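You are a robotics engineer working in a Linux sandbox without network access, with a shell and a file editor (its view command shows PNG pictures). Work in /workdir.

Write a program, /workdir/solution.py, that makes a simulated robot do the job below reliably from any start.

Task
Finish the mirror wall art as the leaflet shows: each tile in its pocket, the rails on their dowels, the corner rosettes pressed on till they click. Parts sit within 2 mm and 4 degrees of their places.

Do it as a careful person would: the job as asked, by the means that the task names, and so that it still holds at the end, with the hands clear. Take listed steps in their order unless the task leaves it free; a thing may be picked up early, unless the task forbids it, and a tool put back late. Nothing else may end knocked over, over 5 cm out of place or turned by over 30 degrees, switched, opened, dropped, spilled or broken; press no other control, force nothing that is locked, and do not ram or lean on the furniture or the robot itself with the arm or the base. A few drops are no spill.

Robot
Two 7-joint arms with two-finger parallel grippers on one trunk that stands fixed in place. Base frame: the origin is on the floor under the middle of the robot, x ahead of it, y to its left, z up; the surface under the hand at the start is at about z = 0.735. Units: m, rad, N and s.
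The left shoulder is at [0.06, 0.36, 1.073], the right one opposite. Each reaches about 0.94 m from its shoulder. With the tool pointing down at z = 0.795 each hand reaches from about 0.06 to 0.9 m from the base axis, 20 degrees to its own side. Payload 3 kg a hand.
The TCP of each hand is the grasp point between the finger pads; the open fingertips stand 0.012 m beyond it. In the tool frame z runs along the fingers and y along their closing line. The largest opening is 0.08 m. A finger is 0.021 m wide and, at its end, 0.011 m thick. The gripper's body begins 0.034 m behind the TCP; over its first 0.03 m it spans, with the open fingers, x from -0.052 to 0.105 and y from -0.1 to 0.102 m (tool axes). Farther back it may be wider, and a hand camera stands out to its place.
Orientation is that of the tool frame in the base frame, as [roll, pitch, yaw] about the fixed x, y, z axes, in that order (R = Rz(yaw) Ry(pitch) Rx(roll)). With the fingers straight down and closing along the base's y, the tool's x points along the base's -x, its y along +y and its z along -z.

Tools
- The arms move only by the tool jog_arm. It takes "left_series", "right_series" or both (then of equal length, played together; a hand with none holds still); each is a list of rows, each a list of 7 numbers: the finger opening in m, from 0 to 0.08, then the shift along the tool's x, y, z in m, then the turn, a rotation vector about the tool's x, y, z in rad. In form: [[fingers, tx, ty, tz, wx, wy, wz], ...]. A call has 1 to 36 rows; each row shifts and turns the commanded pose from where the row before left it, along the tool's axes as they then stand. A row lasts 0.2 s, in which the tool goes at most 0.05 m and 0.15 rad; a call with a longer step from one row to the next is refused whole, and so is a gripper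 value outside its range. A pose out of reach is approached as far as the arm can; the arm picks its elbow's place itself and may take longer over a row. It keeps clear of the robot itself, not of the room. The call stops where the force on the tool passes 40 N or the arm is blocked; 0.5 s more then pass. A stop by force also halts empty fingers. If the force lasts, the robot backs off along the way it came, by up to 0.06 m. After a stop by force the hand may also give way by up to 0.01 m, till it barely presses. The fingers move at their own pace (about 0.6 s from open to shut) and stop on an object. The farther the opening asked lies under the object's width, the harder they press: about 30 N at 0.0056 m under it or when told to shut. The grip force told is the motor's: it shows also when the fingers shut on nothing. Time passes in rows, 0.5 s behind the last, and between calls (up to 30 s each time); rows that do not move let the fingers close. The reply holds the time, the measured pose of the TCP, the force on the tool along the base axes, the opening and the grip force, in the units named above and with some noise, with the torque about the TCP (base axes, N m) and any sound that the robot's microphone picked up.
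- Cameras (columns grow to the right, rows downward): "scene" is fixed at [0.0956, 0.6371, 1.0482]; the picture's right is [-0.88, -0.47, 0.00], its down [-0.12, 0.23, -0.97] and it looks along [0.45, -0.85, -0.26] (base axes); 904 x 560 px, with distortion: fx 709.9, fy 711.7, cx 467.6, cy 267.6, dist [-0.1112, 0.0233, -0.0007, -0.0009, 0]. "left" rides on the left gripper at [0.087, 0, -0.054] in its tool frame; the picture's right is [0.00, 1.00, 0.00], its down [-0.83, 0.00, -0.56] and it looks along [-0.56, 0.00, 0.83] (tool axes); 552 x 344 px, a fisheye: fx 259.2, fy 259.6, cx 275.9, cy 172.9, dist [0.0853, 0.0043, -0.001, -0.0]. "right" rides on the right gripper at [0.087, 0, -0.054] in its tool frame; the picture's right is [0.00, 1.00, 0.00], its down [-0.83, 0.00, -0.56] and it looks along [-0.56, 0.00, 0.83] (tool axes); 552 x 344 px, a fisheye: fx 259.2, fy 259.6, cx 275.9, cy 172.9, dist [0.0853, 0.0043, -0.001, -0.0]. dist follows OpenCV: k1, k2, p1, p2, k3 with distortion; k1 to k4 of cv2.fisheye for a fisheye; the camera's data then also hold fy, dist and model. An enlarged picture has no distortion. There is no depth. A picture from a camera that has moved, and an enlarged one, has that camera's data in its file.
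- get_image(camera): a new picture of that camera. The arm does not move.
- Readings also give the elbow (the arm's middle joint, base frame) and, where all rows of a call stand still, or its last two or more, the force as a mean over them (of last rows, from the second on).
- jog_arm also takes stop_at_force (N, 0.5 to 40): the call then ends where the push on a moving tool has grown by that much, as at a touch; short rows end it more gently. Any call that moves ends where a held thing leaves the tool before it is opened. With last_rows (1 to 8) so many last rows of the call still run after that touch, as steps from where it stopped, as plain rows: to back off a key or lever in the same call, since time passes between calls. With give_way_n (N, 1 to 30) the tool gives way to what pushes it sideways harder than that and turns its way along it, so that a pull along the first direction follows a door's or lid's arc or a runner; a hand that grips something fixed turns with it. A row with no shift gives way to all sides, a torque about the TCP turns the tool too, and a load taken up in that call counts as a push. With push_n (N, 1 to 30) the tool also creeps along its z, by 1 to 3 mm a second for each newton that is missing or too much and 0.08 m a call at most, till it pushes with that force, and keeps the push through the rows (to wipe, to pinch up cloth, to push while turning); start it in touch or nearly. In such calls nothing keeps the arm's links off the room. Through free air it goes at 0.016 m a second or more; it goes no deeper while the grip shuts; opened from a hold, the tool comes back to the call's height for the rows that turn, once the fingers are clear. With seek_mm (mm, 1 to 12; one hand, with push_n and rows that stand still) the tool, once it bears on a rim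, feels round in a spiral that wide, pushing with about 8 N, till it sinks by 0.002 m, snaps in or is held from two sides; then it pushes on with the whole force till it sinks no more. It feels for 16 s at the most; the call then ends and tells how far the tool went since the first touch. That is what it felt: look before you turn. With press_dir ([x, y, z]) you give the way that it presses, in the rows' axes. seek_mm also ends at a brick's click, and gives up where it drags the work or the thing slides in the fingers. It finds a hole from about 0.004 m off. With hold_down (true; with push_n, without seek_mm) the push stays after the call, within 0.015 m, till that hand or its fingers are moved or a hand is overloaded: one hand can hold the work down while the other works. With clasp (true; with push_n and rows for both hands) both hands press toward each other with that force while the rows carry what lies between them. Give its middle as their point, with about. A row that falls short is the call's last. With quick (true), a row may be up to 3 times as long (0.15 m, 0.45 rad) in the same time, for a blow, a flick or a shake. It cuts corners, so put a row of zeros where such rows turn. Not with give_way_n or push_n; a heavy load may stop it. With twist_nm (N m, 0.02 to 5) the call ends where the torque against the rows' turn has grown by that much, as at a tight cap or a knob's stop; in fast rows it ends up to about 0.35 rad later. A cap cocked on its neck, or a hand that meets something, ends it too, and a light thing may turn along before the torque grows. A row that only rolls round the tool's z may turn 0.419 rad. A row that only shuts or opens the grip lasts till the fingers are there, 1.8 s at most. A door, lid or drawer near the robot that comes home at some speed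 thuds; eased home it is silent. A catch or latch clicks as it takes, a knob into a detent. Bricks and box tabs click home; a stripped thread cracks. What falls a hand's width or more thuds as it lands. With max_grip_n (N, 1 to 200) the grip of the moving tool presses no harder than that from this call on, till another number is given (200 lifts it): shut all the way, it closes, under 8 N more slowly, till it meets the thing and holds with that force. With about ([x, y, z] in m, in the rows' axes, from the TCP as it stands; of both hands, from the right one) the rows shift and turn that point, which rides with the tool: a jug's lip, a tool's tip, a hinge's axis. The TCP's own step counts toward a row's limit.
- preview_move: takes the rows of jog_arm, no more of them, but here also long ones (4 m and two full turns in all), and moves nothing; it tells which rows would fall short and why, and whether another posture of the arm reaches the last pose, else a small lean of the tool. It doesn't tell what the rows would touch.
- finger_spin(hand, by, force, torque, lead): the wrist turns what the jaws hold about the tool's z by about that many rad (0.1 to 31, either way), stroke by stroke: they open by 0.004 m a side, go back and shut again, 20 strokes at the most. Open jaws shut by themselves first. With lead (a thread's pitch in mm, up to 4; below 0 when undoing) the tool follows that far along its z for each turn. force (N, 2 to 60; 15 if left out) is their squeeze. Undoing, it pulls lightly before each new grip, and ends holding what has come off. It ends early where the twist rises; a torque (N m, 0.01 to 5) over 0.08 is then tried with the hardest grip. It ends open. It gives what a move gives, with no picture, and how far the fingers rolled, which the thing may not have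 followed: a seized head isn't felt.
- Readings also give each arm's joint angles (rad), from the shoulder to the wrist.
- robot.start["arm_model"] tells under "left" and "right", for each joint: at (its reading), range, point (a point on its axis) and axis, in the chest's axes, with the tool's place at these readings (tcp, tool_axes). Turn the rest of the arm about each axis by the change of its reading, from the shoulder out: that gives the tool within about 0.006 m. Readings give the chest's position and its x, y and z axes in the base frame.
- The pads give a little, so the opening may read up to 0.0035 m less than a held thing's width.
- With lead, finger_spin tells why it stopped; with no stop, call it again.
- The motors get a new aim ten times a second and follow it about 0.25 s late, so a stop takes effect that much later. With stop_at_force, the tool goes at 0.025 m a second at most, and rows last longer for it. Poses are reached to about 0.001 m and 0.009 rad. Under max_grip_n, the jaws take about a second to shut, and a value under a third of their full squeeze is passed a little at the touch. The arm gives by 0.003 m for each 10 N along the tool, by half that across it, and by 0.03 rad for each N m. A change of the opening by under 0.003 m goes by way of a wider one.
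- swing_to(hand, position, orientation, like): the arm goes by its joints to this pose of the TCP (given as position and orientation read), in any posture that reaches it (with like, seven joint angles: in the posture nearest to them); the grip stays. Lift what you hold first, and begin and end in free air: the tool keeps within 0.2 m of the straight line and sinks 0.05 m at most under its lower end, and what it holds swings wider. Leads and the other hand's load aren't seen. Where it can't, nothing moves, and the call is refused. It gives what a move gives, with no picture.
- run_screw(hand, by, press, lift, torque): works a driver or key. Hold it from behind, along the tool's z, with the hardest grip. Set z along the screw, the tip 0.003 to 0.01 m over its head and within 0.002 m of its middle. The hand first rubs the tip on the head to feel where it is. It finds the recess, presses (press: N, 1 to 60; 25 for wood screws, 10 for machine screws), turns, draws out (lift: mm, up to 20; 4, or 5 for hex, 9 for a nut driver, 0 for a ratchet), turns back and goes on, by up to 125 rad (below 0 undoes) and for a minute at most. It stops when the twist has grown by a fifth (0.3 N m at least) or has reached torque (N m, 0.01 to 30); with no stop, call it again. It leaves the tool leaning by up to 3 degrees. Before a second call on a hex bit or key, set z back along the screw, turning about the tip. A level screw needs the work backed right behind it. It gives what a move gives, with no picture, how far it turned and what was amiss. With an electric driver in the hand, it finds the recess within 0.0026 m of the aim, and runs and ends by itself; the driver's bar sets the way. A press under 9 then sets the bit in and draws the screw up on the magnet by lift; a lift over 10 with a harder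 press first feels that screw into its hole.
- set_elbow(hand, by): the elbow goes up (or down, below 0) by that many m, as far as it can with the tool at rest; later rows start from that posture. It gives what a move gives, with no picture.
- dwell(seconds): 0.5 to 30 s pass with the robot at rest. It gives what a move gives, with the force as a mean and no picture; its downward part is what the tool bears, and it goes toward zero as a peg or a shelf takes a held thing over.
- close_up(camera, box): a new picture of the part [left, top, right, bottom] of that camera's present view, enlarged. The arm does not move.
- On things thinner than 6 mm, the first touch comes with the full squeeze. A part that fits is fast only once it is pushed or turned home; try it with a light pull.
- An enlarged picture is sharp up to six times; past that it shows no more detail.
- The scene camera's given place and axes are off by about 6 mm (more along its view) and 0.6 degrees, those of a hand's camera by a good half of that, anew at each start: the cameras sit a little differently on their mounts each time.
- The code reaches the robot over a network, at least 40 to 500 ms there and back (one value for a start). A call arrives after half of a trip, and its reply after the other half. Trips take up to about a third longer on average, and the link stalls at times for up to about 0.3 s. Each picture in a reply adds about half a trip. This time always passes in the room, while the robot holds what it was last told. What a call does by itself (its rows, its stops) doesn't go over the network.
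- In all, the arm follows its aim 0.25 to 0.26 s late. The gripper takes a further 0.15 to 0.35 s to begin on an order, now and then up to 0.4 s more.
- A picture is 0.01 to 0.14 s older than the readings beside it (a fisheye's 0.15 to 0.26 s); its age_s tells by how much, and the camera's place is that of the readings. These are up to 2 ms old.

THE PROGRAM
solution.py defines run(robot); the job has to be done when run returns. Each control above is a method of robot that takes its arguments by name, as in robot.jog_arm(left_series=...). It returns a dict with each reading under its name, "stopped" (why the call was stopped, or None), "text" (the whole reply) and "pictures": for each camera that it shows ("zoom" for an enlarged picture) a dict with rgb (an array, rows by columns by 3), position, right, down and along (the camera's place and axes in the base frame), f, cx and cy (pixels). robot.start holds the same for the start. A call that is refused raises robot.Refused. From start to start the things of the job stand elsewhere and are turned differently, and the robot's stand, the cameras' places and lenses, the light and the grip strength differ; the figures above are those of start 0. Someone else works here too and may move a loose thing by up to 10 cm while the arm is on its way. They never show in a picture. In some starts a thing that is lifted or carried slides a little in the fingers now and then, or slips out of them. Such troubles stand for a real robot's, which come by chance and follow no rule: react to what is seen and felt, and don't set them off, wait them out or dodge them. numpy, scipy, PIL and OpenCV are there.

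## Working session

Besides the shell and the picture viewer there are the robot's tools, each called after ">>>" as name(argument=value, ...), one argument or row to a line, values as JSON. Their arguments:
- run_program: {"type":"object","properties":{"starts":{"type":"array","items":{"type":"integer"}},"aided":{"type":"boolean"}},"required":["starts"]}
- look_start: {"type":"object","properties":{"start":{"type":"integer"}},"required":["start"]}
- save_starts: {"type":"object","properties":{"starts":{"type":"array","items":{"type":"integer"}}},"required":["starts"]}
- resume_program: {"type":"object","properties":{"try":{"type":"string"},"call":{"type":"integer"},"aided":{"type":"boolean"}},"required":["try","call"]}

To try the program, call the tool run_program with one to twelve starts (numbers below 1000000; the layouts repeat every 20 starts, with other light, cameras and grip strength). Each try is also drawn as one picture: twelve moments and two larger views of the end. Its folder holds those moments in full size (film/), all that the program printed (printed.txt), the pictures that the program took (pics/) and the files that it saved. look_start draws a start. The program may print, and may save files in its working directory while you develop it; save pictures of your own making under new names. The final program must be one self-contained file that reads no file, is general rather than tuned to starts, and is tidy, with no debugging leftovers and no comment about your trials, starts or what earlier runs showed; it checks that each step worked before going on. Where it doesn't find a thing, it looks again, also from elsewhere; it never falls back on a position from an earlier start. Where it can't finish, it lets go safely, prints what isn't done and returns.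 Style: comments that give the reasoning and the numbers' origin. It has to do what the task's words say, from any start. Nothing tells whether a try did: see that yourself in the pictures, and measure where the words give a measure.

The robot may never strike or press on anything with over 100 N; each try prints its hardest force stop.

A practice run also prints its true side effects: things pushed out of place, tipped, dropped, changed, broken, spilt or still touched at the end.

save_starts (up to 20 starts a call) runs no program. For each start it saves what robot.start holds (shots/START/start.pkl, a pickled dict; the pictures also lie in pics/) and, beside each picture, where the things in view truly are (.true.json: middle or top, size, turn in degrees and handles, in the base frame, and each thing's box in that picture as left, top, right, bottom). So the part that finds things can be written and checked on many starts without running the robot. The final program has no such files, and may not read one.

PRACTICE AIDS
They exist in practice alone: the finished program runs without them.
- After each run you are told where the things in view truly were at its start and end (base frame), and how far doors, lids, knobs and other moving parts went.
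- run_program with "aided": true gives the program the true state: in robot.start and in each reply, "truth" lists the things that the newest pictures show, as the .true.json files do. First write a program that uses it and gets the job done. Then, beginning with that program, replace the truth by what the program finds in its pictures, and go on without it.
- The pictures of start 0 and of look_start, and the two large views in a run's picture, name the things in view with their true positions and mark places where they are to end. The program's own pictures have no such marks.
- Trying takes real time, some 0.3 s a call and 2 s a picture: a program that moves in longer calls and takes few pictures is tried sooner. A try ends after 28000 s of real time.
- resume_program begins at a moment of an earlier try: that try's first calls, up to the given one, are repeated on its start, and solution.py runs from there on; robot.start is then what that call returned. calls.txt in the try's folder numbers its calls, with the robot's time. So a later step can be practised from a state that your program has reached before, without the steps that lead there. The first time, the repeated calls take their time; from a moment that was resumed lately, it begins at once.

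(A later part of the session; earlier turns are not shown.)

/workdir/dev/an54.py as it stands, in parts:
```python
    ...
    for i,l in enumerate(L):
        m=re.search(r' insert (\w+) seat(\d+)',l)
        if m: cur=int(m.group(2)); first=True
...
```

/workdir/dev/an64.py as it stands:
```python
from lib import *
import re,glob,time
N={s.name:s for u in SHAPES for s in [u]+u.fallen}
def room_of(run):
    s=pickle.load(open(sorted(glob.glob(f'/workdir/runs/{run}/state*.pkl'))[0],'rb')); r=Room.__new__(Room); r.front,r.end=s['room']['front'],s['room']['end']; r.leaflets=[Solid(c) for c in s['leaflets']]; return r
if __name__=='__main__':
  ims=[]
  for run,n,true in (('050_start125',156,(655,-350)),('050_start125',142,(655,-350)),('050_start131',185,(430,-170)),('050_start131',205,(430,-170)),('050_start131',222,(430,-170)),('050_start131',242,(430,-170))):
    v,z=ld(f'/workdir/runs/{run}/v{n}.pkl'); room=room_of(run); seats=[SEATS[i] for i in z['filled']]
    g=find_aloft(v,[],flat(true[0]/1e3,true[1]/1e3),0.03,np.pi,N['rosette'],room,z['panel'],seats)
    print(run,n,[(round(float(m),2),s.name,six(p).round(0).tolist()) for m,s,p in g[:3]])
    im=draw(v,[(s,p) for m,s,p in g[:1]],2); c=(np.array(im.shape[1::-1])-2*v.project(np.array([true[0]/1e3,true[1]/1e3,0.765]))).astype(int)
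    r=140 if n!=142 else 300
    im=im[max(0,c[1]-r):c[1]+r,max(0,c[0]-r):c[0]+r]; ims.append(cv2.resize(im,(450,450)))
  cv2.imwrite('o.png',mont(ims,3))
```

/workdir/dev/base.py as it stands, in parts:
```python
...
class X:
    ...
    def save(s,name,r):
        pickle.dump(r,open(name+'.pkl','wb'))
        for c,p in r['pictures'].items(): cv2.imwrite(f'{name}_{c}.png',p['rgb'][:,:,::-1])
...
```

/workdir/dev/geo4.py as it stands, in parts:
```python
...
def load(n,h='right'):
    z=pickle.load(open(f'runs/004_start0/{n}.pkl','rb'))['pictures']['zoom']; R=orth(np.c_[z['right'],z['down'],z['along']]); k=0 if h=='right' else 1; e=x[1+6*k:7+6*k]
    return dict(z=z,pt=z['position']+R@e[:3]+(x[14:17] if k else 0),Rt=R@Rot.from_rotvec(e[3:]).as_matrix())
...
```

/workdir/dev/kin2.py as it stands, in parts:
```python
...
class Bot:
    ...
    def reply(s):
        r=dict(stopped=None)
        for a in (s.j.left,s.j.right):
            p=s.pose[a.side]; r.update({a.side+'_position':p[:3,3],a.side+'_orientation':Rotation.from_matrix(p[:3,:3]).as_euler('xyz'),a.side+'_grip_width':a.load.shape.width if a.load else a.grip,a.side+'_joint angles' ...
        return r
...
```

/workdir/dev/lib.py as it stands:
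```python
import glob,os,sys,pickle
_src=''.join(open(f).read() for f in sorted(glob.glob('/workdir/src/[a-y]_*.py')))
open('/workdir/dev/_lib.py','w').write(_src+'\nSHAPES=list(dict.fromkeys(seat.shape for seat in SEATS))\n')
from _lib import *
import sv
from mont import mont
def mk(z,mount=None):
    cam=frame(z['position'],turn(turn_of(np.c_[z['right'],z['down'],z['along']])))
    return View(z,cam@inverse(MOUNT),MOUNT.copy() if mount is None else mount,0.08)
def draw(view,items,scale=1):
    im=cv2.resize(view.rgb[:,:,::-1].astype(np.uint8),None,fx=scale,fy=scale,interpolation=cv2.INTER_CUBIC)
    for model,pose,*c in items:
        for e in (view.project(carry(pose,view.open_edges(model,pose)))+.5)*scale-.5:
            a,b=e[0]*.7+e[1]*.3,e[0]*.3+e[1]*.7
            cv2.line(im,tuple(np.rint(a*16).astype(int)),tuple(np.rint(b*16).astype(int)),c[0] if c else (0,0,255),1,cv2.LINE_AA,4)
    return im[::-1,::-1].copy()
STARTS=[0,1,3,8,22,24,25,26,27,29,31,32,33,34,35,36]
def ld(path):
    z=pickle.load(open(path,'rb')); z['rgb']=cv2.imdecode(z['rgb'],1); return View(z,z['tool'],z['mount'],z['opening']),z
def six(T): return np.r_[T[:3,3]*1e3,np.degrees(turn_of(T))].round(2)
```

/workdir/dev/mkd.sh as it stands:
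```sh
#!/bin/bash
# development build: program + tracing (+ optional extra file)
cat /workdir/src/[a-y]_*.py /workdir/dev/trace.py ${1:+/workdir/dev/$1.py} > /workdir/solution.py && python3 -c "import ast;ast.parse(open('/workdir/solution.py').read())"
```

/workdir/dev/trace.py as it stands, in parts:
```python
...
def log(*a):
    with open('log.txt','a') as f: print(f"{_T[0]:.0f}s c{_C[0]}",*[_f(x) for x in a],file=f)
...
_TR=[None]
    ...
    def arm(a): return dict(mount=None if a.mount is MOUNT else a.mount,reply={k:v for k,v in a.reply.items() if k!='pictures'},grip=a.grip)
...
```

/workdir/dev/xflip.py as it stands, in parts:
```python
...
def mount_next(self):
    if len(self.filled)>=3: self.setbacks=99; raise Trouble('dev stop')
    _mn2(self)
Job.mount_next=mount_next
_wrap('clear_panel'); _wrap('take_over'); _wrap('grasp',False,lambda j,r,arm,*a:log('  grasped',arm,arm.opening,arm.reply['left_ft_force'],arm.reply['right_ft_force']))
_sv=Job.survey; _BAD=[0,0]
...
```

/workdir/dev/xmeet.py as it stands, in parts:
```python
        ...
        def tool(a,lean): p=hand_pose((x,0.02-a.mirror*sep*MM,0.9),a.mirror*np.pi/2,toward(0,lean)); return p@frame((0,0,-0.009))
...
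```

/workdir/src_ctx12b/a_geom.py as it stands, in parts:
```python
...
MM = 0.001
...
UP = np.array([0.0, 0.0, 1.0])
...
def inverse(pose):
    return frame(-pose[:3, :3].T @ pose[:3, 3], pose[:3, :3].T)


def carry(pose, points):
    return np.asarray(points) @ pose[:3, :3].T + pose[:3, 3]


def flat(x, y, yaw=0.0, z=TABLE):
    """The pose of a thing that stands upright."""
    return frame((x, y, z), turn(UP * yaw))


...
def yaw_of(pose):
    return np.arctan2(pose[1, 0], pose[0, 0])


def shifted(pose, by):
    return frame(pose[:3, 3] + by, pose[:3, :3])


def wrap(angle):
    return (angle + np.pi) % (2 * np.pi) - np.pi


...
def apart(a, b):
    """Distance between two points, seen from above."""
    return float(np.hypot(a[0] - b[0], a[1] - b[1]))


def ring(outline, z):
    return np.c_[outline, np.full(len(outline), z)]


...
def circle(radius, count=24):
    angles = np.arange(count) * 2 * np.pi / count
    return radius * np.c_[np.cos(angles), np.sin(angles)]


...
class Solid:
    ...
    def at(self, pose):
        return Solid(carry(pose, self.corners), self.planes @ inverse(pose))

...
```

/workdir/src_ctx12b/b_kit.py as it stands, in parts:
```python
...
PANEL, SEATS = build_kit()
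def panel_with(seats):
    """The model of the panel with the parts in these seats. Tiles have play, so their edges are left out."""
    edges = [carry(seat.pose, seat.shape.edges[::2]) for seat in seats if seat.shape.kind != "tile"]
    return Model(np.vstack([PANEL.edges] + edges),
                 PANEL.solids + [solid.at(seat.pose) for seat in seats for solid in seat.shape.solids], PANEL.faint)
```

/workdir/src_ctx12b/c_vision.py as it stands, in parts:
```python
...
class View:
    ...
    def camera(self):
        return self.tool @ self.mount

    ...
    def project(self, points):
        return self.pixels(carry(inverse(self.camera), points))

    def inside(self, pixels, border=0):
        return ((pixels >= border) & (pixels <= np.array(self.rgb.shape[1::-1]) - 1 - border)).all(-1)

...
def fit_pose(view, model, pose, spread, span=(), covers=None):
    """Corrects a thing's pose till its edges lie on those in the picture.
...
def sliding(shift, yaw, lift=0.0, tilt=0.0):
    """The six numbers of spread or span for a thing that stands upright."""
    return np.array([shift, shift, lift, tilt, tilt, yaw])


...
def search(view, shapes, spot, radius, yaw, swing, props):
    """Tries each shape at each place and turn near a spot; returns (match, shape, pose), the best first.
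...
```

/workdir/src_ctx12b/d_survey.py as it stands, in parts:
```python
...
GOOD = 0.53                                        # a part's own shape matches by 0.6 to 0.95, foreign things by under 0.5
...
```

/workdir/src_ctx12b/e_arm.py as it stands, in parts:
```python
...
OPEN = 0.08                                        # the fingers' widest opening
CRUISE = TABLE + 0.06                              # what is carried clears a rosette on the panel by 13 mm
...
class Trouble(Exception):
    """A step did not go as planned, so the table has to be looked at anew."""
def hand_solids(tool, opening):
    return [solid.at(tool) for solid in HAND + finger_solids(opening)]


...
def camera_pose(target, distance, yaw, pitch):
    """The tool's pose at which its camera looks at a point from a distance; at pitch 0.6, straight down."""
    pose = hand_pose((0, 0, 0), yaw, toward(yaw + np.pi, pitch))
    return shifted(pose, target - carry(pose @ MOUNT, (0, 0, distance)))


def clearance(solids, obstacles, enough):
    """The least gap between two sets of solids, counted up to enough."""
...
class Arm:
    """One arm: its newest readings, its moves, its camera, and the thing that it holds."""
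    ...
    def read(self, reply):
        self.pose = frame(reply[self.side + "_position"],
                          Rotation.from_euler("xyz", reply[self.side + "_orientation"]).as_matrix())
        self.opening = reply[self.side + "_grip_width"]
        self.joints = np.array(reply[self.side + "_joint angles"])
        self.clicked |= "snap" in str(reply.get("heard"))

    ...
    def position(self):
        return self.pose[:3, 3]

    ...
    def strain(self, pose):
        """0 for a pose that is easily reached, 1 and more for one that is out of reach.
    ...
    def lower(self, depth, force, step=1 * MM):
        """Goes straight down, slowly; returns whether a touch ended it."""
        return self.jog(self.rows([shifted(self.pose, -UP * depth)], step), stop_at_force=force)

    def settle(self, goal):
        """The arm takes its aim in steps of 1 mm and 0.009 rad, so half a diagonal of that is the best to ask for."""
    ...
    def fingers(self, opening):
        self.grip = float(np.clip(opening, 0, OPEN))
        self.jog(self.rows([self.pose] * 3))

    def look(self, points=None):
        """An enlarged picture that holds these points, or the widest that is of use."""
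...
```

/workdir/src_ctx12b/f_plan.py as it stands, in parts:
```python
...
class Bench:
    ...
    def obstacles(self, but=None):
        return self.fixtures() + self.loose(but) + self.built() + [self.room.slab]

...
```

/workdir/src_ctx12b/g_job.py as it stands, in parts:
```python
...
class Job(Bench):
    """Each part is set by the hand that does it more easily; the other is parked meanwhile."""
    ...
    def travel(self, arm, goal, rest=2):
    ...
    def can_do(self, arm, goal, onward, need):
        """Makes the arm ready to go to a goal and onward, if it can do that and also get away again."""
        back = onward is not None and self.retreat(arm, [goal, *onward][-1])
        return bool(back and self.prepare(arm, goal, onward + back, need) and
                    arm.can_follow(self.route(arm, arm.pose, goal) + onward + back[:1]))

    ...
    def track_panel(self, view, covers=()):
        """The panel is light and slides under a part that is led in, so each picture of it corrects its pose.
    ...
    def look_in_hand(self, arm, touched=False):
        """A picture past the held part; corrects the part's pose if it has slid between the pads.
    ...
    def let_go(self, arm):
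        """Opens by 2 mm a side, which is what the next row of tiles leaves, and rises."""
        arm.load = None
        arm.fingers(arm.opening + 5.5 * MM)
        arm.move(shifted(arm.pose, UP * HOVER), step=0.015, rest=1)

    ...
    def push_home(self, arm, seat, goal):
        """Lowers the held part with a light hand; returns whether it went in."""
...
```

View /workdir/dev/o.png

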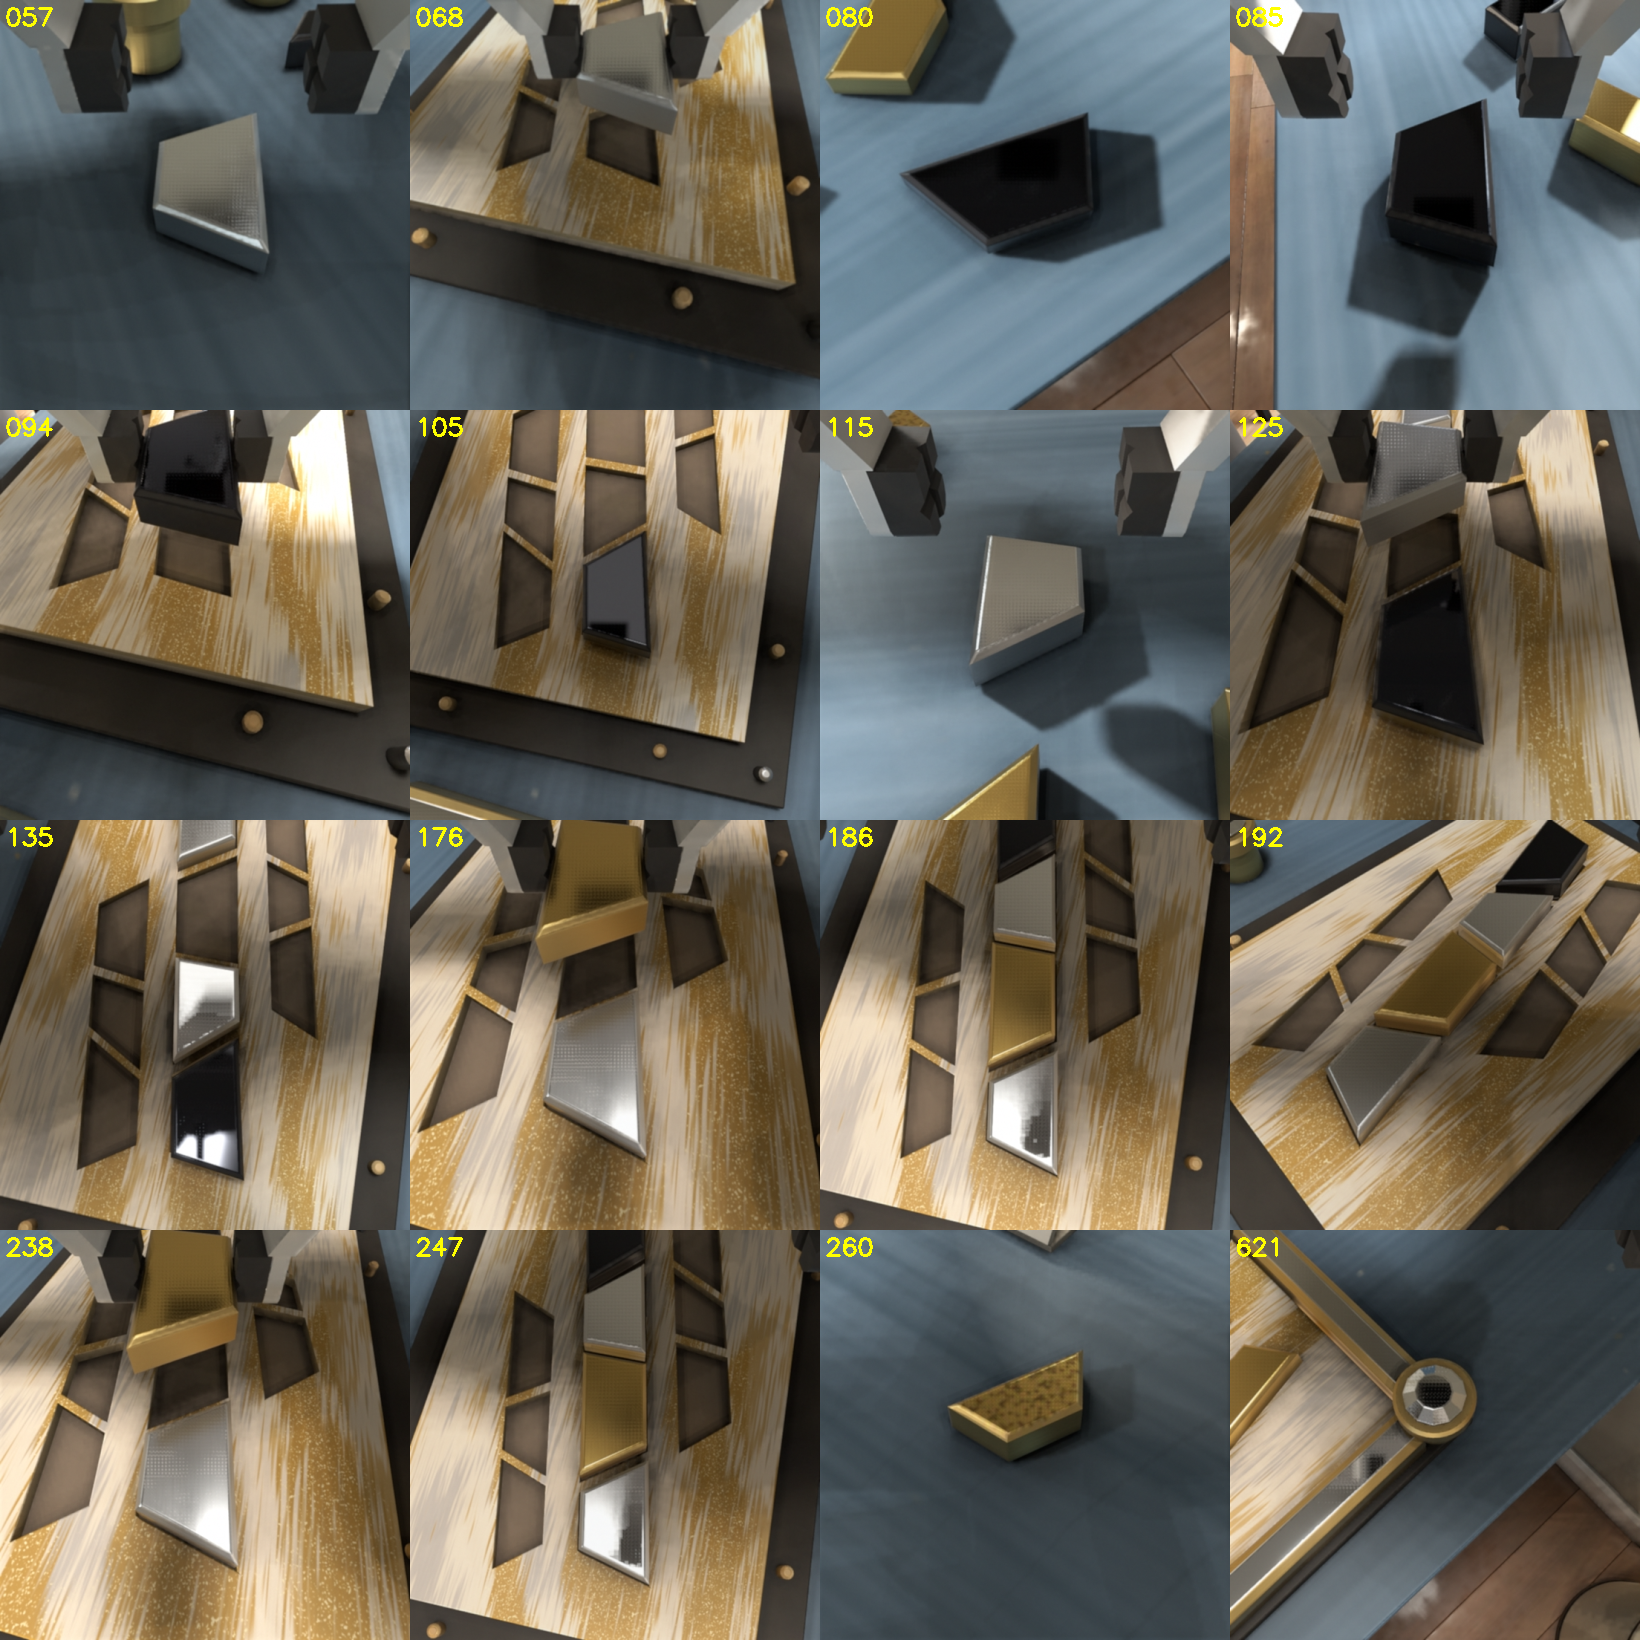

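```bash
cd /workdir/dev; cat > an75.py <<'E'
import glob,re,collections
C=collections.Counter(); ex=collections.defaultdict(list)
for f in sorted(glob.glob('/workdir/runs/04[3-9]_*/log.txt')+glob.glob('/workdir/runs/05[0-6]_*/log.txt')):
    L=open(f).read().split('\n'); kind=None; seq=[]
    for i,l in enumerate(L):
        w=l.split()
        if len(w)<3: continue
        if w[2]=='insert': kind='tile' if int(w[4][4:])<10 else 'rail' if int(w[4][4:])<14 else 'ros'; seq=[]
        if w[2]=='lower': seq.append(w[4]+w[6][0])
        if w[2]=='push' and kind in('tile','rail') and '056' not in f:
            chk=next((x for x in L[i+1:] if ' check ' in x or ' push ' in x or 'TROUBLE' in x),'')
            res='' if w[3]=='False' else 'ok' if chk.endswith('True') else 'CHECKFAIL' if ' check ' in chk else '?'
            key=(kind,' '.join(seq),w[3],res); C[key]+=1; ex[key].append((f.split('/')[-2],w[1],' '.join(w[4:7])))
        if w[2]=='push': seq=[]
for k,v in sorted(C.items()): print(k,v,ex[k][:4] if v<30 else '')
E
python3 an75.py | cut -c1-330; sed -n '/^class View/,$p' ../src/c_vision.py | sed -n 1,150p
```

```text
('rail', '4F', 'True', '?') 1 [('050_start130', 'c369', '[-0.4, -0.4, 0.3,')]
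('rail', '4F', 'True', 'ok') 64 
('rail', '4F 7F', 'True', 'ok') 1 [('049_start107', 'c414', '[-0.6, 0.0, 0.5,')]
('rail', '4T', 'True', 'ok') 37 
('rail', '4T 7F', 'True', 'ok') 33 
('rail', '4T 7T', 'False', '') 48 
('rail', '4T 7T', 'True', 'CHECKFAIL') 1 [('055_start130', 'c360', '[-0.3, 1.0, 2.1,')]
('rail', '4T 7T', 'True', 'ok') 16 [('048_start102', 'c323', '[0.3, 0.4, 2.2,'), ('048_start104', 'c462', '[-0.2, 0.1, 0.4,'), ('048_start112', 'c428', '[-0.6, -0.0, -0.2,'), ('049_start116', 'c319', '[-0.2, 0.1, 2.0,')]
('tile', '4F', 'True', 'CHECKFAIL') 1 [('050_start121', 'c58', '[-0.1, 0.6, -0.5,')]
('tile', '4F', 'True', 'ok') 213 
('tile', '4F 12F', 'True', 'ok') 1 [('045_start3', 'c349', '[-0.8, 0.5, -0.1,')]
('tile', '4F 12T', 'True', 'ok') 2 [('045_start3', 'c473', '[-0.3, 0.2, -0.7,'), ('045_start9', 'c357', '[0.2, -0.2, -0.9,')]
('tile', '4F 7F', 'True', 'ok') 4 [('048_start101', 'c345', '[-0.1, -0.2, 0.0,'), ('049_start117', 'c103', '[0.2, -0.0, -0.2,'), ('049_start117', 'c264', '[0.1, 0.5, -0.4,'), ('050_start122', 'c242', '[-0.0, -0.4, -0.5,')]
('tile', '4T', 'True', 'ok') 113 
('tile', '4T 7F', 'True', 'ok') 79 
('tile', '4T 7F 12F', 'True', 'ok') 1 [('055_start125', 'c60', '[0.1, 0.8, -0.9,')]
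('tile', '4T 7F 12T', 'True', 'CHECKFAIL') 1 [('048_start104', 'c186', '[0.4, -0.3, 2.4,')]
('tile', '4T 7F 12T', 'True', 'ok') 3 [('045_start3', 'c324', '[-0.3, 0.4, -1.0,'), ('045_start9', 'c335', '[-0.2, -0.3, 0.0,'), ('049_start110', 'c511', '[0.4, 0.4, -1.0,')]
('tile', '4T 7T', 'False', '') 26 [('043_start9', 'c57', '[0.6, 0.4, 7.2,'), ('045_start3', 'c158', '[-0.3, 0.2, 6.6,'), ('045_start3', 'c163', '[-0.5, 0.2, 8.3,'), ('045_start7', 'c272', '[-1.0, -0.1, 6.9,')]
('tile', '4T 7T', 'True', 'ok') 8 [('048_start102', 'c273', '[0.2, -0.6, -0.2,'), ('048_start114', 'c217', '[-0.0, 0.2, 1.2,'), ('048_start118', 'c152', '[0.7, 0.1, -0.1,'), ('049_start115', 'c339', '[0.7, -0.6, -0.3,')]
('tile', '4T 7T 12F', 'False', '') 2 [('055_start124', 'c68', '[-0.0, 0.3, 3.3,'), ('055_start135', 'c209', '[-0.3, 0.6, 2.6,')]
('tile', '4T 7T 12F', 'True', 'ok') 16 [('048_start100', 'c153', '[0.5, 0.6, -0.3,'), ('048_start102', 'c303', '[0.4, 0.3, -0.3,'), ('048_start103', 'c213', '[0.3, -0.9, -0.2,'), ('048_start104', 'c64', '[0.1, 0.9, 2.4,')]
('tile', '4T 7T 12T', 'False', '') 6 [('048_start100', 'c226', '[-0.8, -1.1, 2.8,'), ('048_start104', 'c247', '[0.7, 0.5, 2.5,'), ('050_start130', 'c135', '[-0.7, 0.8, 3.3,'), ('050_start131', 'c169', '[0.3, -0.2, 3.1,')]
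('tile', '4T 7T 12T', 'True', 'ok') 2 [('048_start105', 'c104', '[0.3, 0.5, 0.4,'), ('050_start127', 'c164', '[-1.8, 0.4, -1.3,')]
class View:
    """An enlarged picture (it has no distortion) with the pose of the tool that took it."""

    def __init__(self, picture, tool, mount, opening):
        self.rgb = np.asarray(picture["rgb"], np.float32)
        # The root evens out the contrast between the black tiles and the glare of the mirrors.
        self.tone = cv2.GaussianBlur(16 * np.sqrt(self.rgb + 4), (0, 0), 0.7)
        self.logs = np.log(cv2.GaussianBlur(self.rgb, (0, 0), 1.0) + 6)
        self.heeded = np.ones(self.rgb.shape[:2], np.float32)     # 0 where a search is not to look
        self.faint = 0.0                           # raised where fainter edges than this are only the ground's pattern
        self.f = picture["f"]
        self.centre = np.array([picture["cx"], picture["cy"]]) - 0.5
        self.tool, self.mount, self.opening = tool, mount, opening

    @property
    def camera(self):
        return self.tool @ self.mount

    def pixels(self, seen):
        """Pixels of points that are given in the camera's frame."""
        return self.centre + self.f * seen[..., :2] / np.maximum(seen[..., 2:], 0.01)

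    def project(self, points):
        return self.pixels(carry(inverse(self.camera), points))

    def inside(self, pixels, border=0):
        return ((pixels >= border) & (pixels <= np.array(self.rgb.shape[1::-1]) - 1 - border)).all(-1)

    def on_level(self, pixels, z):
        """Where the rays through these pixels meet the height z."""
        rays = (np.asarray(pixels, float) - self.centre) / self.f
        rays = np.concatenate([rays, np.ones_like(rays[..., :1])], -1) @ self.camera[:3, :3].T
        return self.camera[:3, 3] + rays * (z - self.camera[2, 3]) / np.minimum(rays[..., 2:], -1e-3)

    def fingers(self):
        return [solid.at(self.tool) for solid in finger_solids(self.opening, 1.5 * MM)]

    def open_edges(self, model, pose, covers=()):
        """The model's edges that are in the picture and neither behind itself nor behind the covers."""
        middles = carry(pose, model.edges.mean(1))
        ends = self.project(carry(pose, model.edges))
        seen = self.inside(ends, 4).all(1) & (np.linalg.norm(ends[:, 1] - ends[:, 0], axis=1) > 1.5)
        for solid in [solid.at(pose) for solid in model.solids] + list(covers):
            seen &= ~solid.hides(self.camera[:3, 3], middles)
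        return model.edges[seen]

    def slopes(self, ends, reach):
        """How steeply the colour changes across short lines, every half pixel up to reach to either side."""
        along = ends[:, 1] - ends[:, 0]
        across = along[:, ::-1] * [-1, 1] / np.linalg.norm(along, axis=1)[:, None]
        offsets = np.arange(-2 * reach - 1, 2 * reach + 2) / 2
        spots = ends[:, None, 0] + along[:, None] * np.linspace(0.1, 0.9, 7)[:, None]
        spots = spots[:, :, None] + across[:, None, None] * offsets[:, None]
        tones = sample(self.tone, spots.reshape(-1, len(offsets), 2)).reshape(len(ends), 7, -1, 3).mean(1)
        return np.linalg.norm(tones[:, 2:] - tones[:, :-2], axis=2), across


def sample(image, pixels, how=cv2.INTER_LINEAR):
    return cv2.remap(image, pixels.astype(np.float32), None, how, borderMode=cv2.BORDER_REPLICATE)


def strength(slope, faint):
    """Between 0 and 1, so that one glaring edge counts no more than one that is just clear."""
    return slope ** 2 / (slope ** 2 + faint ** 2)


def fit_pose(view, model, pose, spread, span=(), covers=None):
    """Corrects a thing's pose till its edges lie on those in the picture.

    spread tells how far off the pose may be, as shifts and turns along the thing's own axes.
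    A grid search as wide as span comes first, because the two lines of a bevel would trap a plain
    descent. Returns the pose and the match: the share of the edges that the picture confirms.
    """
    edges = view.open_edges(model, pose, view.fingers() if covers is None else covers)
    if len(edges) < 8:
        return pose, 0.0
    start, numbers = inverse(view.camera) @ pose, np.zeros(6)

    def measure(edges, reach):
        """The picture's edges near each piece: their weight, their offset, and how the piece moves."""
        ends, *moved = [view.pixels(carry(start @ nudge(numbers + step), edges))
                        for step in 1e-5 * np.eye(7, 6, -1)]
        slope, across = view.slopes(ends, reach)
        left, middle, right = slope[:, :-2], slope[:, 1:-1], slope[:, 2:]
        bend = np.minimum(left - 2 * middle + right, -1e-6)
        where = (np.arange(1, 4 * reach) - 2 * reach + np.clip((left - right) / (2 * bend), -0.5, 0.5)) / 2
        # A weak ripple beside a strong edge is only that edge's fringe.
        fringe = np.sqrt(middle / (ndimage.maximum_filter1d(middle, 9, axis=1) + 1e-6))
        peaks = np.where((middle >= left) & (middle > right), strength(middle, max(model.faint, view.faint)) * fringe, 0)
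        return peaks, where, np.einsum("kec,ec->ek", (np.array(moved) - ends).mean(2) / 1e-5, across)

    def nearest(peaks, where, expected, width):
        votes = peaks * np.exp(-0.5 * ((where - expected[:, None]) / width) ** 2)
        best = np.arange(len(votes)), votes.argmax(1)
        return where[best], votes[best]

    searched, few = np.flatnonzero(span), edges[::1 + len(edges) // 200]
    span = np.array(span, float)[searched]
    while len(searched):
        pixels = np.abs(measure(few, 1)[2][:, searched]) * span
        reach, typical = int(min(pixels.sum(1).max(), 150)) + 4, np.percentile(pixels, 80, axis=0) + 1e-6
        step = 1.2
        while np.prod(2 * np.ceil(typical / step) + 1) > 20000:
            step *= 1.2
        counts = np.ceil(typical / step).astype(int)
        grid = np.stack(np.meshgrid(*[np.linspace(-1, 1, 2 * n + 1) for n in counts]), -1).reshape(-1, len(span)) * span
        peaks, _, gain = measure(few, reach)
        wide = ndimage.gaussian_filter1d(ndimage.maximum_filter1d(peaks, 2 * int(step) + 1, axis=1), step, axis=1)
        columns = np.rint(2 * gain[:, searched] @ grid.T).astype(int) + 2 * reach - 1
        scores = np.take_along_axis(wide, columns.clip(0, wide.shape[1] - 1), 1).mean(0)
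        # Along edges whose ends are out of sight all places score alike; there the nearest wins.
        numbers[searched] += grid[(scores - 0.02 * np.linalg.norm(grid / span, axis=1)).argmax()]
        if step < 1.8:
            break
        span *= 2.0 / counts.clip(4)
    stiffness = np.maximum(spread, 1e-6) ** -2.0
    for widths in ((2.5, 2.0, 1.5), (1.2, 1.0, 1.0, 1.0)):
        peaks, where, gain = measure(edges, 8)
        change = np.zeros(6)
        for width in widths:
            offset, weight = nearest(peaks, where, gain @ change, width)
            change = np.linalg.solve(gain.T @ (gain * weight[:, None]) + np.diag(stiffness),
                                     gain.T @ (offset * weight) - numbers * stiffness)
        numbers += change
    return pose @ nudge(numbers), float(nearest(peaks, where, gain @ change, 1.2)[1].mean())


def sliding(shift, yaw, lift=0.0, tilt=0.0):
    """The six numbers of spread or span for a thing that stands upright."""
    return np.array([shift, shift, lift, tilt, tilt, yaw])


def let_down(shape, pose, props):
    """The pose in which a part comes to rest on the props, if it is let down here and may tilt along its length."""
    place, pitches = flat(*pose[:2, 3], yaw_of(pose), 0), np.linspace(-0.3, 0.3, 61)
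    foot = np.outer(np.linspace(-0.8, 0.8, 41), (shape.radius, 0, 0))
    tops = [np.where(prop.heights(carry(place, foot) + UP * prop.corners[:, 2].mean()).max(1) < 4 * MM,
                     prop.box[1][2], TABLE) for prop in props]
    heights = (np.max(tops, 0) + np.outer(pitches, foot[:, 0])).max(1)
    best = (heights + MM * np.abs(pitches)).argmin()
    return place @ nudge((0, 0, heights[best], 0, pitches[best], 0))


def fit_aloft(view, shape, pose, props):
    """The pose and match of a part that rests on the props somewhere along the line of sight."""
    ray, swing = view.camera[:3, 3] - pose[:3, 3], (0.06 if shape.kind == "rail" else 0.3) * bool(shape.period)
    fits = []
    for z in (9 * MM, 21 * MM, 31 * MM):           # the heights of the panel's ledge, of its face and of the parts on it
        fit = shifted(pose, ray / ray[2] * (TABLE + z - pose[2, 3]))
        for span in (8 * MM, 3 * MM):
```

```bash
cd /workdir/dev; cat > an76.py <<'E'
from an64 import *
import json
def measure(view,panel,seat,filled):
    shape,pose=seat.shape,panel@seat.pose
    if not view.inside(view.project(carry(pose,shape.corners)),4).all(): return None
    covers=view.fingers()+[s.at(panel) for s in panel_with(set(filled)-{seat}).solids]
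    swing=1/shape.radius
    fit,match=fit_pose(view,shape,pose,sliding(2*MM,2*MM*swing),sliding(4*MM,3*MM*swing),covers)
    off=np.linalg.norm(carry(fit,shape.corners)-carry(pose,shape.corners),axis=1).max()
    c=carry(inverse(pose),view.camera[:3,3])
    return c[0]/c[2],c[1]/c[2],c[2],match,off*1e3,view.f/np.linalg.norm(c)*1e-3
if __name__=='__main__':
  panel=flat(0.555,-0.289,np.radians(-87.7))
  for n in (105,125,135,186,189,192,247,275,284,299,307,324,335,345,359,372,386,394,409,417,433,441,459,467,483,490,504,508,526,540,550,565,577,592):
    z=json.load(open(f'/workdir/runs/057_start208/pics/{n:03d}_zoom.json')); z['rgb']=cv2.imread(f'/workdir/runs/057_start208/pics/{n:03d}_zoom.png')[:,:,::-1]
    v=mk(z); filled=[SEATS[3]] if n<130 else SEATS[:4] if n<260 else SEATS[:7] if n<370 else SEATS[:10]
    p,m=fit_pose(v,panel_with(filled),panel,sliding(0.01,0.05,0.01,0.02),sliding(0.012,0.03,0.012))
    print(n,round(m,2),six(inverse(panel)@p).round(1)[:3],[(i,np.round(r,2).tolist()) for i in (3,1) if (r:=measure(v,p,SEATS[i],filled))])
E
python3 an76.py
```

```text
105 0.8 [ 3.4 -6.2  6.3] [(3, [0.31, 0.03, 0.22, 0.69, 2.35, 2.76])]
125 0.56 [ 4.8 -5.3  4.8] [(3, [0.32, 0.03, 0.1, 0.65, 1.69, 3.5]), (1, [1.27, 0.03, 0.1, 0.54, 5.52, 2.28])]
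135 0.86 [ 3.4 -6.   5.7] [(3, [0.08, 0.03, 0.22, 0.65, 1.19, 2.85]), (1, [0.52, 0.03, 0.22, 0.62, 3.68, 2.54])]
186 0.84 [-3.1  5.5  6.2] [(1, [-0.31, -0.04, 0.22, 0.82, 1.92, 2.75])]
189 0.85 [-6.6  2.1  5.3] [(1, [-0.42, -0.32, 0.21, 0.83, 1.78, 2.81])]
192 0.84 [-7.1  1.9  4.7] [(3, [-1.04, -0.41, 0.19, 0.57, 3.86, 2.25]), (1, [-0.54, -0.41, 0.19, 0.73, 1.72, 2.8])]
247 0.84 [-3.2  5.4  6.2] [(1, [-0.31, -0.03, 0.22, 0.85, 1.85, 2.75])]
275 0.47 [-1.7 -5.  -0.8] [(1, [-1.25, 0.4, 0.1, 0.35, 1.96, 2.23])]
284 0.63 [ 0.5 -6.5 -0.1] [(1, [-0.68, -0.09, 0.21, 0.75, 1.55, 2.64])]
299 0.67 [-3.6  5.   5.8] [(1, [-0.57, 0.3, 0.12, 0.67, 1.32, 2.62])]
307 0.87 [-6.4  1.8  5.7] [(1, [-0.47, -0.13, 0.2, 0.77, 1.34, 2.88])]
324 0.0 [0. 0. 0.] []
335 0.63 [ 1.1 -5.2  5.7] [(1, [1.2, 0.45, 0.1, 0.45, 5.98, 2.32])]
345 0.77 [ 3.4 -6.   6.1] [(3, [0.02, 0.22, 0.22, 0.72, 1.38, 2.8]), (1, [0.47, 0.22, 0.22, 0.78, 0.68, 2.55])]
359 0.56 [ 4.8 -5.4  4.6] [(3, [0.38, -0.37, 0.1, 0.54, 2.6, 3.28]), (1, [1.34, -0.37, 0.1, 0.45, 1.29, 2.17])]
372 0.83 [ 3.2 -6.   5.6] [(3, [0.11, -0.17, 0.23, 0.59, 2.5, 2.83]), (1, [0.55, -0.17, 0.23, 0.72, 0.89, 2.5])]
386 0.65 [-5.2  4.7  4.6] [(3, [-0.81, -0.48, 0.1, 0.62, 6.11, 2.72])]
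394 0.78 [-3.2  5.3  5.5] [(3, [-0.31, -0.22, 0.22, 0.65, 5.0, 2.69])]
409 0.53 [ 9.  -4.   6.4] [(1, [0.89, -0.37, 0.1, 0.69, 3.04, 2.74])]
417 0.65 [ 7.7 -5.3  6.7] [(1, [0.33, -0.18, 0.22, 0.68, 2.34, 2.72])]
433 0.52 [ -3.4 -11.5   9.8] []
441 0.76 [-6.6 -1.8  5.9] [(3, [-0.39, -0.67, 0.26, 0.76, 6.14, 1.45]), (1, [-0.02, -0.67, 0.26, 0.78, 1.4, 1.52])]
459 0.59 [ -9.  -13.7  -2.4] []
467 0.72 [-6.3 -1.6  5.7] [(3, [-0.23, 0.05, 0.27, 0.77, 4.44, 1.77]), (1, [0.14, 0.05, 0.27, 0.57, 1.3, 1.8])]
483 0.65 [-6.4 -1.6  7.1] []
490 0.71 [-1.5  6.3  4.3] [(3, [-0.04, -0.09, 0.23, 0.76, 3.49, 2.6])]
504 0.73 [-10.6   3.5   2.5] []
508 0.61 [-1.4 -0.   7.2] []
526 0.64 [-5.3  5.1  5.4] []
540 0.72 [-4.9 -2.9  2.3] []
550 0.65 [-4.7 -1.6  4. ] []
565 0.35 [4.4 1.8 2.4] []
577 0.64 [-4.6  6.6  4.2] []
592 0.64 [-4.4 -2.7  3.2] []
```

```bash
cd /workdir/dev; cat > an77.py <<'E'
from an76 import *
rows=[]
for d in sorted(glob.glob('/workdir/runs/04[89]_*')):
    L=open(d+'/log.txt').read().split('\n')
    for i,l in enumerate(L):
        if '  check ' in l and l.endswith('True'):
            n=next(x.split()[3] for x in L[i::-1] if ' fit ' in x)
            v,z=ld(f'{d}/{n}.pkl'); filled=[SEATS[k] for k in z['filled']]+[SEATS[int(re.search(r'seat(\d+)',l)[1])]]
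            p,m=fit_pose(v,panel_with(filled),z['panel'],sliding(0.5*MM,0.003))
            for s in filled:
                if s.shape.kind=='tile' and (r:=measure(v,p,s,filled)): rows.append((*r,SEATS.index(s),s is filled[-1],int(d[-3:]),int(n[1:])))
rows=np.array(rows); np.save('sits.npy',rows)
for lo,hi in ((0,.15),(.15,.3),(.3,.45),(.45,.6),(.6,.8),(.8,2)):
    r=rows[(abs(rows[:,1])>=lo)&(abs(rows[:,1])<hi)]
    print(lo,hi,len(r),'match',np.percentile(r[:,3],[1,5,50]).round(2),'off',np.percentile(r[:,4],[50,90,95,99]).round(2),'pass',((r[:,3]>GOOD)&(r[:,4]<1.7)).mean().round(3))
E
time python3 an77.py
```

```text
0 0.15 436 match [0.57 0.62 0.74] off [0.86 1.95 2.43 3.58] pass 0.858
0.15 0.3 323 match [0.56 0.62 0.73] off [0.98 1.91 2.35 3.43] pass 0.867
0.3 0.45 114 match [0.6  0.65 0.76] off [0.83 1.51 1.74 2.91] pass 0.947
0.45 0.6 78 match [0.65 0.67 0.77] off [0.89 1.51 1.85 2.03] pass 0.936
0.6 0.8 57 match [0.67 0.71 0.78] off [1.06 1.62 1.74 2.12] pass 0.912
0.8 2 12 match [0.68 0.7  0.77] off [1.07 1.71 1.73 1.73] pass 0.833
real	0m50.554s
user	1m15.757s
sys	0m0.599s
```

```bash
cd /workdir/runs/057_start204; awk '{printf "%s:%s:%s ", $1,int($2),substr($4,1,2)}' calls.txt | sed 's/.* 330:/330:/' | cut -c1-3300; echo; ls film; python3 - <<'E'
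import json,glob
for f in sorted(glob.glob('pics/*_zoom.json')):
    n=int(f[5:8])
    if n>380: z=json.load(open(f)); print(n,[round(x,2) for x in z['position']],end='; ')
E
```

```text
330:690:cl 331:698:jo 332:702:jo 333:704:sw 334:704:pr 335:709:jo 336:709:cl 337:710:jo 338:713:jo 339:714:jo 340:716:jo 341:723:jo 342:723:cl 343:726:jo 344:727:jo 345:731:jo 346:732:jo 347:734:jo 348:734:pr 349:740:jo 350:740:cl 351:741:pr 352:744:jo 353:745:cl 354:751:pr 355:755:jo 356:755:cl 357:757:pr 358:760:jo 359:761:cl 360:765:pr 361:771:jo 362:771:cl 363:773:jo 364:774:jo 365:775:jo 366:778:jo 367:779:jo 368:787:jo 369:789:jo 370:791:jo 371:793:jo 372:793:pr 373:798:jo 374:798:cl 375:805:jo 376:805:pr 377:812:jo 378:812:cl 379:814:jo 380:816:jo 381:818:jo 382:824:jo 383:824:cl 384:827:jo 385:828:jo 386:829:jo 387:831:jo 388:834:jo 389:836:jo 390:837:jo 391:838:pr 392:843:jo 393:843:cl 394:853:jo 395:856:jo 396:860:sw 397:860:pr 398:864:jo 399:866:jo 400:867:jo 401:868:jo 402:872:jo 403:878:jo 404:879:jo 405:882:jo 406:882:pr 407:887:jo 408:887:cl 409:892:jo 410:896:sw 411:897:pr 412:901:jo 413:901:cl 414:903:jo 415:905:jo 416:906:jo 417:908:jo 418:915:jo 419:915:cl 420:917:jo 421:919:jo 422:921:jo 423:923:jo 424:925:jo 425:927:jo 426:927:pr 427:930:jo 428:931:cl 429:940:jo 430:943:sw 431:944:pr 432:949:jo 433:950:jo 434:954:jo 435:956:jo 436:962:jo 437:964:jo 438:971:jo 439:975:sw 440:975:pr 441:979:jo 442:979:cl 443:1001:jo 444:1006:sw 445:1006:pr 446:1011:jo 447:1012:jo 448:1017:jo 449:1019:jo 450:1024:jo 451:1026:jo 452:1028:jo 453:1034:jo 454:1034:cl 455:1038:jo 456:1038:cl 457:1042:jo 458:1042:cl 459:1046:jo 460:1046:cl 461:1050:jo 462:1050:cl 463:1054:jo 464:1054:cl 465:1058:pr 466:1061:jo 467:1061:cl 468:1070:jo 469:1073:sw 470:1074:pr 471:1078:jo 472:1078:cl 473:1093:jo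 474:1097:sw 475:1098:pr 476:1103:jo 477:1109:jo 478:1110:jo 479:1116:jo 480:1118:jo 481:1119:pr 482:1125:jo 483:1126:cl 484:1128:pr 485:1132:jo 486:1133:cl 487:1134:jo 488:1135:jo 489:1138:jo 490:1139:jo 491:1140:jo 492:1142:jo 493:1147:jo 494:1150:jo 495:1152:jo 496:1153:jo 497:1157:jo 498:1161:sw 499:1161:pr 500:1166:jo 501:1166:cl 502:1171:jo 503:1176:sw 504:1176:pr 505:1181:jo 506:1181:cl 507:1183:jo 508:1185:jo 509:1187:jo 510:1192:jo 511:1193:cl 512:1195:jo 513:1196:jo 514:1199:jo 515:1201:jo 516:1203:jo 517:1204:jo 518:1205:pr 519:1209:jo 520:1209:cl 521:1210:pr 522:1215:jo 523:1215:cl 524:1217:pr 525:1221:jo 526:1222:cl 527:1223:jo 528:1226:jo 529:1227:jo 530:1229:jo 531:1233:jo 532:1233:cl 533:1235:jo 534:1236:jo 535:1237:jo 536:1239:jo 537:1244:jo 538:1245:jo 539:1247:jo 540:1249:jo 541:1249:pr 542:1253:jo 543:1253:cl 544:1254:pr 545:1257:jo 546:1257:cl 547:1259:pr 548:1263:jo 549:1263:cl 550:1265:jo 551:1267:jo 552:1268:jo 553:1269:jo 554:1272:jo 555:1277:jo 556:1278:cl 557:1280:jo 558:1281:jo 559:1285:jo 560:1288:jo 561:1290:jo 562:1292:jo 563:1294:jo 564:1294:pr 565:1297:jo 566:1298:cl 567:1298:pr 568:1302:jo 569:1303:cl 570:1304:pr 571:1309:jo 572:1309:cl 573:1311:jo 574:1312:jo 575:1315:jo 576:1316:jo 577:1322:jo 578:1323:cl 579:1325:jo 580:1326:jo 581:1327:jo 582:1333:jo 583:1335:jo 584:1337:jo 585:1338:jo 586:1342:jo 587:1346:sw 588:1347:pr 589:1351:jo 590:1351:cl 591:1356:jo 592:1359:sw 593:1359:pr 594:1362:jo 595:1363:cl 596:1371:pr 597:1374:jo 598:1375:cl 599:1376:jo 600:1378:jo 601:1379:jo 602:1381:jo 603:1383:jo 604:1386:jo 605:1389:jo 606:1391:jo 607:1392:jo 608:1393:pr 609:1395:jo 610:1396:cl 611:1403:pr 612:1407:jo 613:1407:cl 614:1

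00_0s.png
01_41s.png
02_89s.png
03_147s.png
04_218s.png
05_339s.png
06_496s.png
07_766s.png
08_903s.png
09_1062s.png
10_1312s.png
11_1491s.png
382 [0.29, -0.44, 0.87]; 389 [0.45, -0.31, 0.89]; 397 [0.37, -0.24, 1.02]; 400 [0.34, -0.48, 1.01]; 403 [0.37, -0.44, 0.99]; 406 [0.28, -0.42, 1.11]; 410 [0.33, -0.51, 0.83]; 422 [0.43, -0.14, 1.02]; 427 [0.44, -0.04, 0.84]; 432 [0.26, -0.16, 0.86]; 442 [0.17, -0.26, 1.02]; 458 [0.34, -0.45, 1.02]; 463 [0.33, -0.47, 0.84]; 470 [0.26, -0.11, 0.86]; 479 [0.23, -0.08, 0.96]; 494 [0.26, -0.41, 1.12]; 507 [0.5, -0.42, 1.16]; 509 [0.5, -0.17, 1.16]; 511 [0.49, 0.13, 1.16]; 513 [0.35, 0.13, 1.16]; 515 [0.35, -0.17, 1.16]; 517 [0.35, -0.42, 1.16]; 521 [0.26, -0.24, 1.04]; 526 [0.38, -0.45, 0.99]; 538 [0.45, -0.52, 1.01]; 541 [0.34, -0.54, 0.87]; 556 [0.39, -0.41, 0.99]; 562 [0.31, -0.6, 0.87]; 567 [0.29, -0.38, 0.89]; 576 [0.45, -0.43, 0.98]; 579 [0.46, -0.21, 0.94]; 582 [0.46, -0.25, 0.86]; 588 [0.39, -0.17, 0.87]; 600 [0.4, -0.15, 0.97]; 603 [0.52, -0.13, 0.93]; 606 [0.49, -0.1, 0.86]; 613 [0.39, -0.32, 0.88]; 623 [0.41, -0.33, 0.97]; 626 [0.47, -0.31, 0.94]; 629 [0.5, -0.37, 0.88]; 636 [0.28, -0.18, 0.9]; 648 [0.28, -0.18, 0.97]; 653 [0.55, -0.41, 0.93]; 656 [0.53, -0.42, 0.86]; 669 [0.55, -0.41, 0.94]; 672 [0.53, -0.42, 0.86]; 687 [0.55, -0.41, 0.94]; 690 [0.6, -0.37, 0.89]; 701 [0.22, -0.37, 0.91]; 711 [0.28, -0.39, 0.98]; 
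```

```bash
cd /workdir/dev; cat > xtilt.py <<'E'
# dev: sets tiles off on purpose and photographs the result from several sides
class _Done(Exception): pass
_ins=Job.insert
def _natural(j): return j.panel[0,3]<0.36 and j.panel[1,3]<-0.23
def insert(self,arm,seat,goal):
    if seat.shape.kind!='tile' or _natural(self): return _ins(self,arm,seat,goal)
    shape,thing=seat.shape,arm.load; place=inverse(self.panel)@goal; rng=np.random.default_rng(int(abs(arm.position[0])*1e6))
    self.travel(arm,shifted(goal@inverse(arm.held),UP*(CRUISE-0.01-goal[2,3])),rest=3)
    view=self.look_in_hand(arm); self.track_panel(view,[shape.hull.at(view.tool@arm.held)])
    dx,dy=rng.choice([-1,1])*rng.uniform(1.2,2.8),rng.uniform(-.5,.5); goal=self.panel@place
    above=goal@flat(dx*MM,dy*MM,0,7.9*MM)@inverse(arm.held)
    if not arm.jog(arm.rows([above],5*MM),stop_at_force=6): arm.settle(above)
    r=self.push_home(arm,seat,goal)
    if not r: arm.lower((arm.pose@arm.held)[2,3]-goal[2,3],12)
    left=(arm.pose@arm.held)[2,3]-goal[2,3]; inhand=arm.look(); self.let_go(arm); self.things.remove(thing)
    pose=self.panel@seat.pose; yaw=wrap(2*yaw_of(pose)+np.pi)/2; views=[]
    for by,pitch in ((0,0.3),(0,0.0),(0,-0.25),(np.pi,0.0)):
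        vantage=camera_pose(pose[:3,3],0.24,yaw+by,pitch)
        if arm.strain(vantage)<0.1 and clearance(hand_solids(vantage,OPEN),self.obstacles(),0.015)>=0.015 and self.can_do(arm,vantage,[],0.0):
            arm.grip=OPEN; self.travel(arm,vantage,rest=3); v=arm.look(carry(pose,ring(circle(0.09,8),0.01)))
            self.track_panel(v,[shape.hull.at(pose)]); views.append((v.n,round(by,1),pitch))
    tr=arm.robot.get_image(camera='scene').get('truth',[]) or _TR[0]
    t=min([t for t in tr if 'tile' in t['name']],key=lambda t:apart(t['centre'],pose[:3,3]))
    with open('tilt.txt','a') as f: print((SEATS.index(seat),round(float(dx),1),bool(r),round(float(left)*1e3,1),t['centre'][2],t.get('tilt'),round(apart(t['centre'],pose[:3,3])*1e3),inhand.n,views),file=f)
    self.filled.append(seat); raise _Done
Job.insert=insert
_mount=Job.mount
def mount(self,thing,need):
    try: return _mount(self,thing,need)
    except _Done: return True
Job.mount=mount
_mn2=Job.mount_next
def mount_next(self):
    if len(self.filled)>=(14 if _natural(self) else 10): self.setbacks=99; raise Trouble('dev stop')
    _mn2(self)
Job.mount_next=mount_next
_jog=Arm.jog
def jog(self,rows,**o):
    if 'push_n' not in o: return _jog(self,rows,**o)
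    z=self.pose
    try: return _jog(self,rows,**o)
    finally: log('   pushed',len(rows),z,self.pose,self.reply[self.side+'_ft_force'],self.reply['text'][:0],self.joints)
Arm.jog=jog
E
./mkd.sh xtilt
```

```text
(no output)
```

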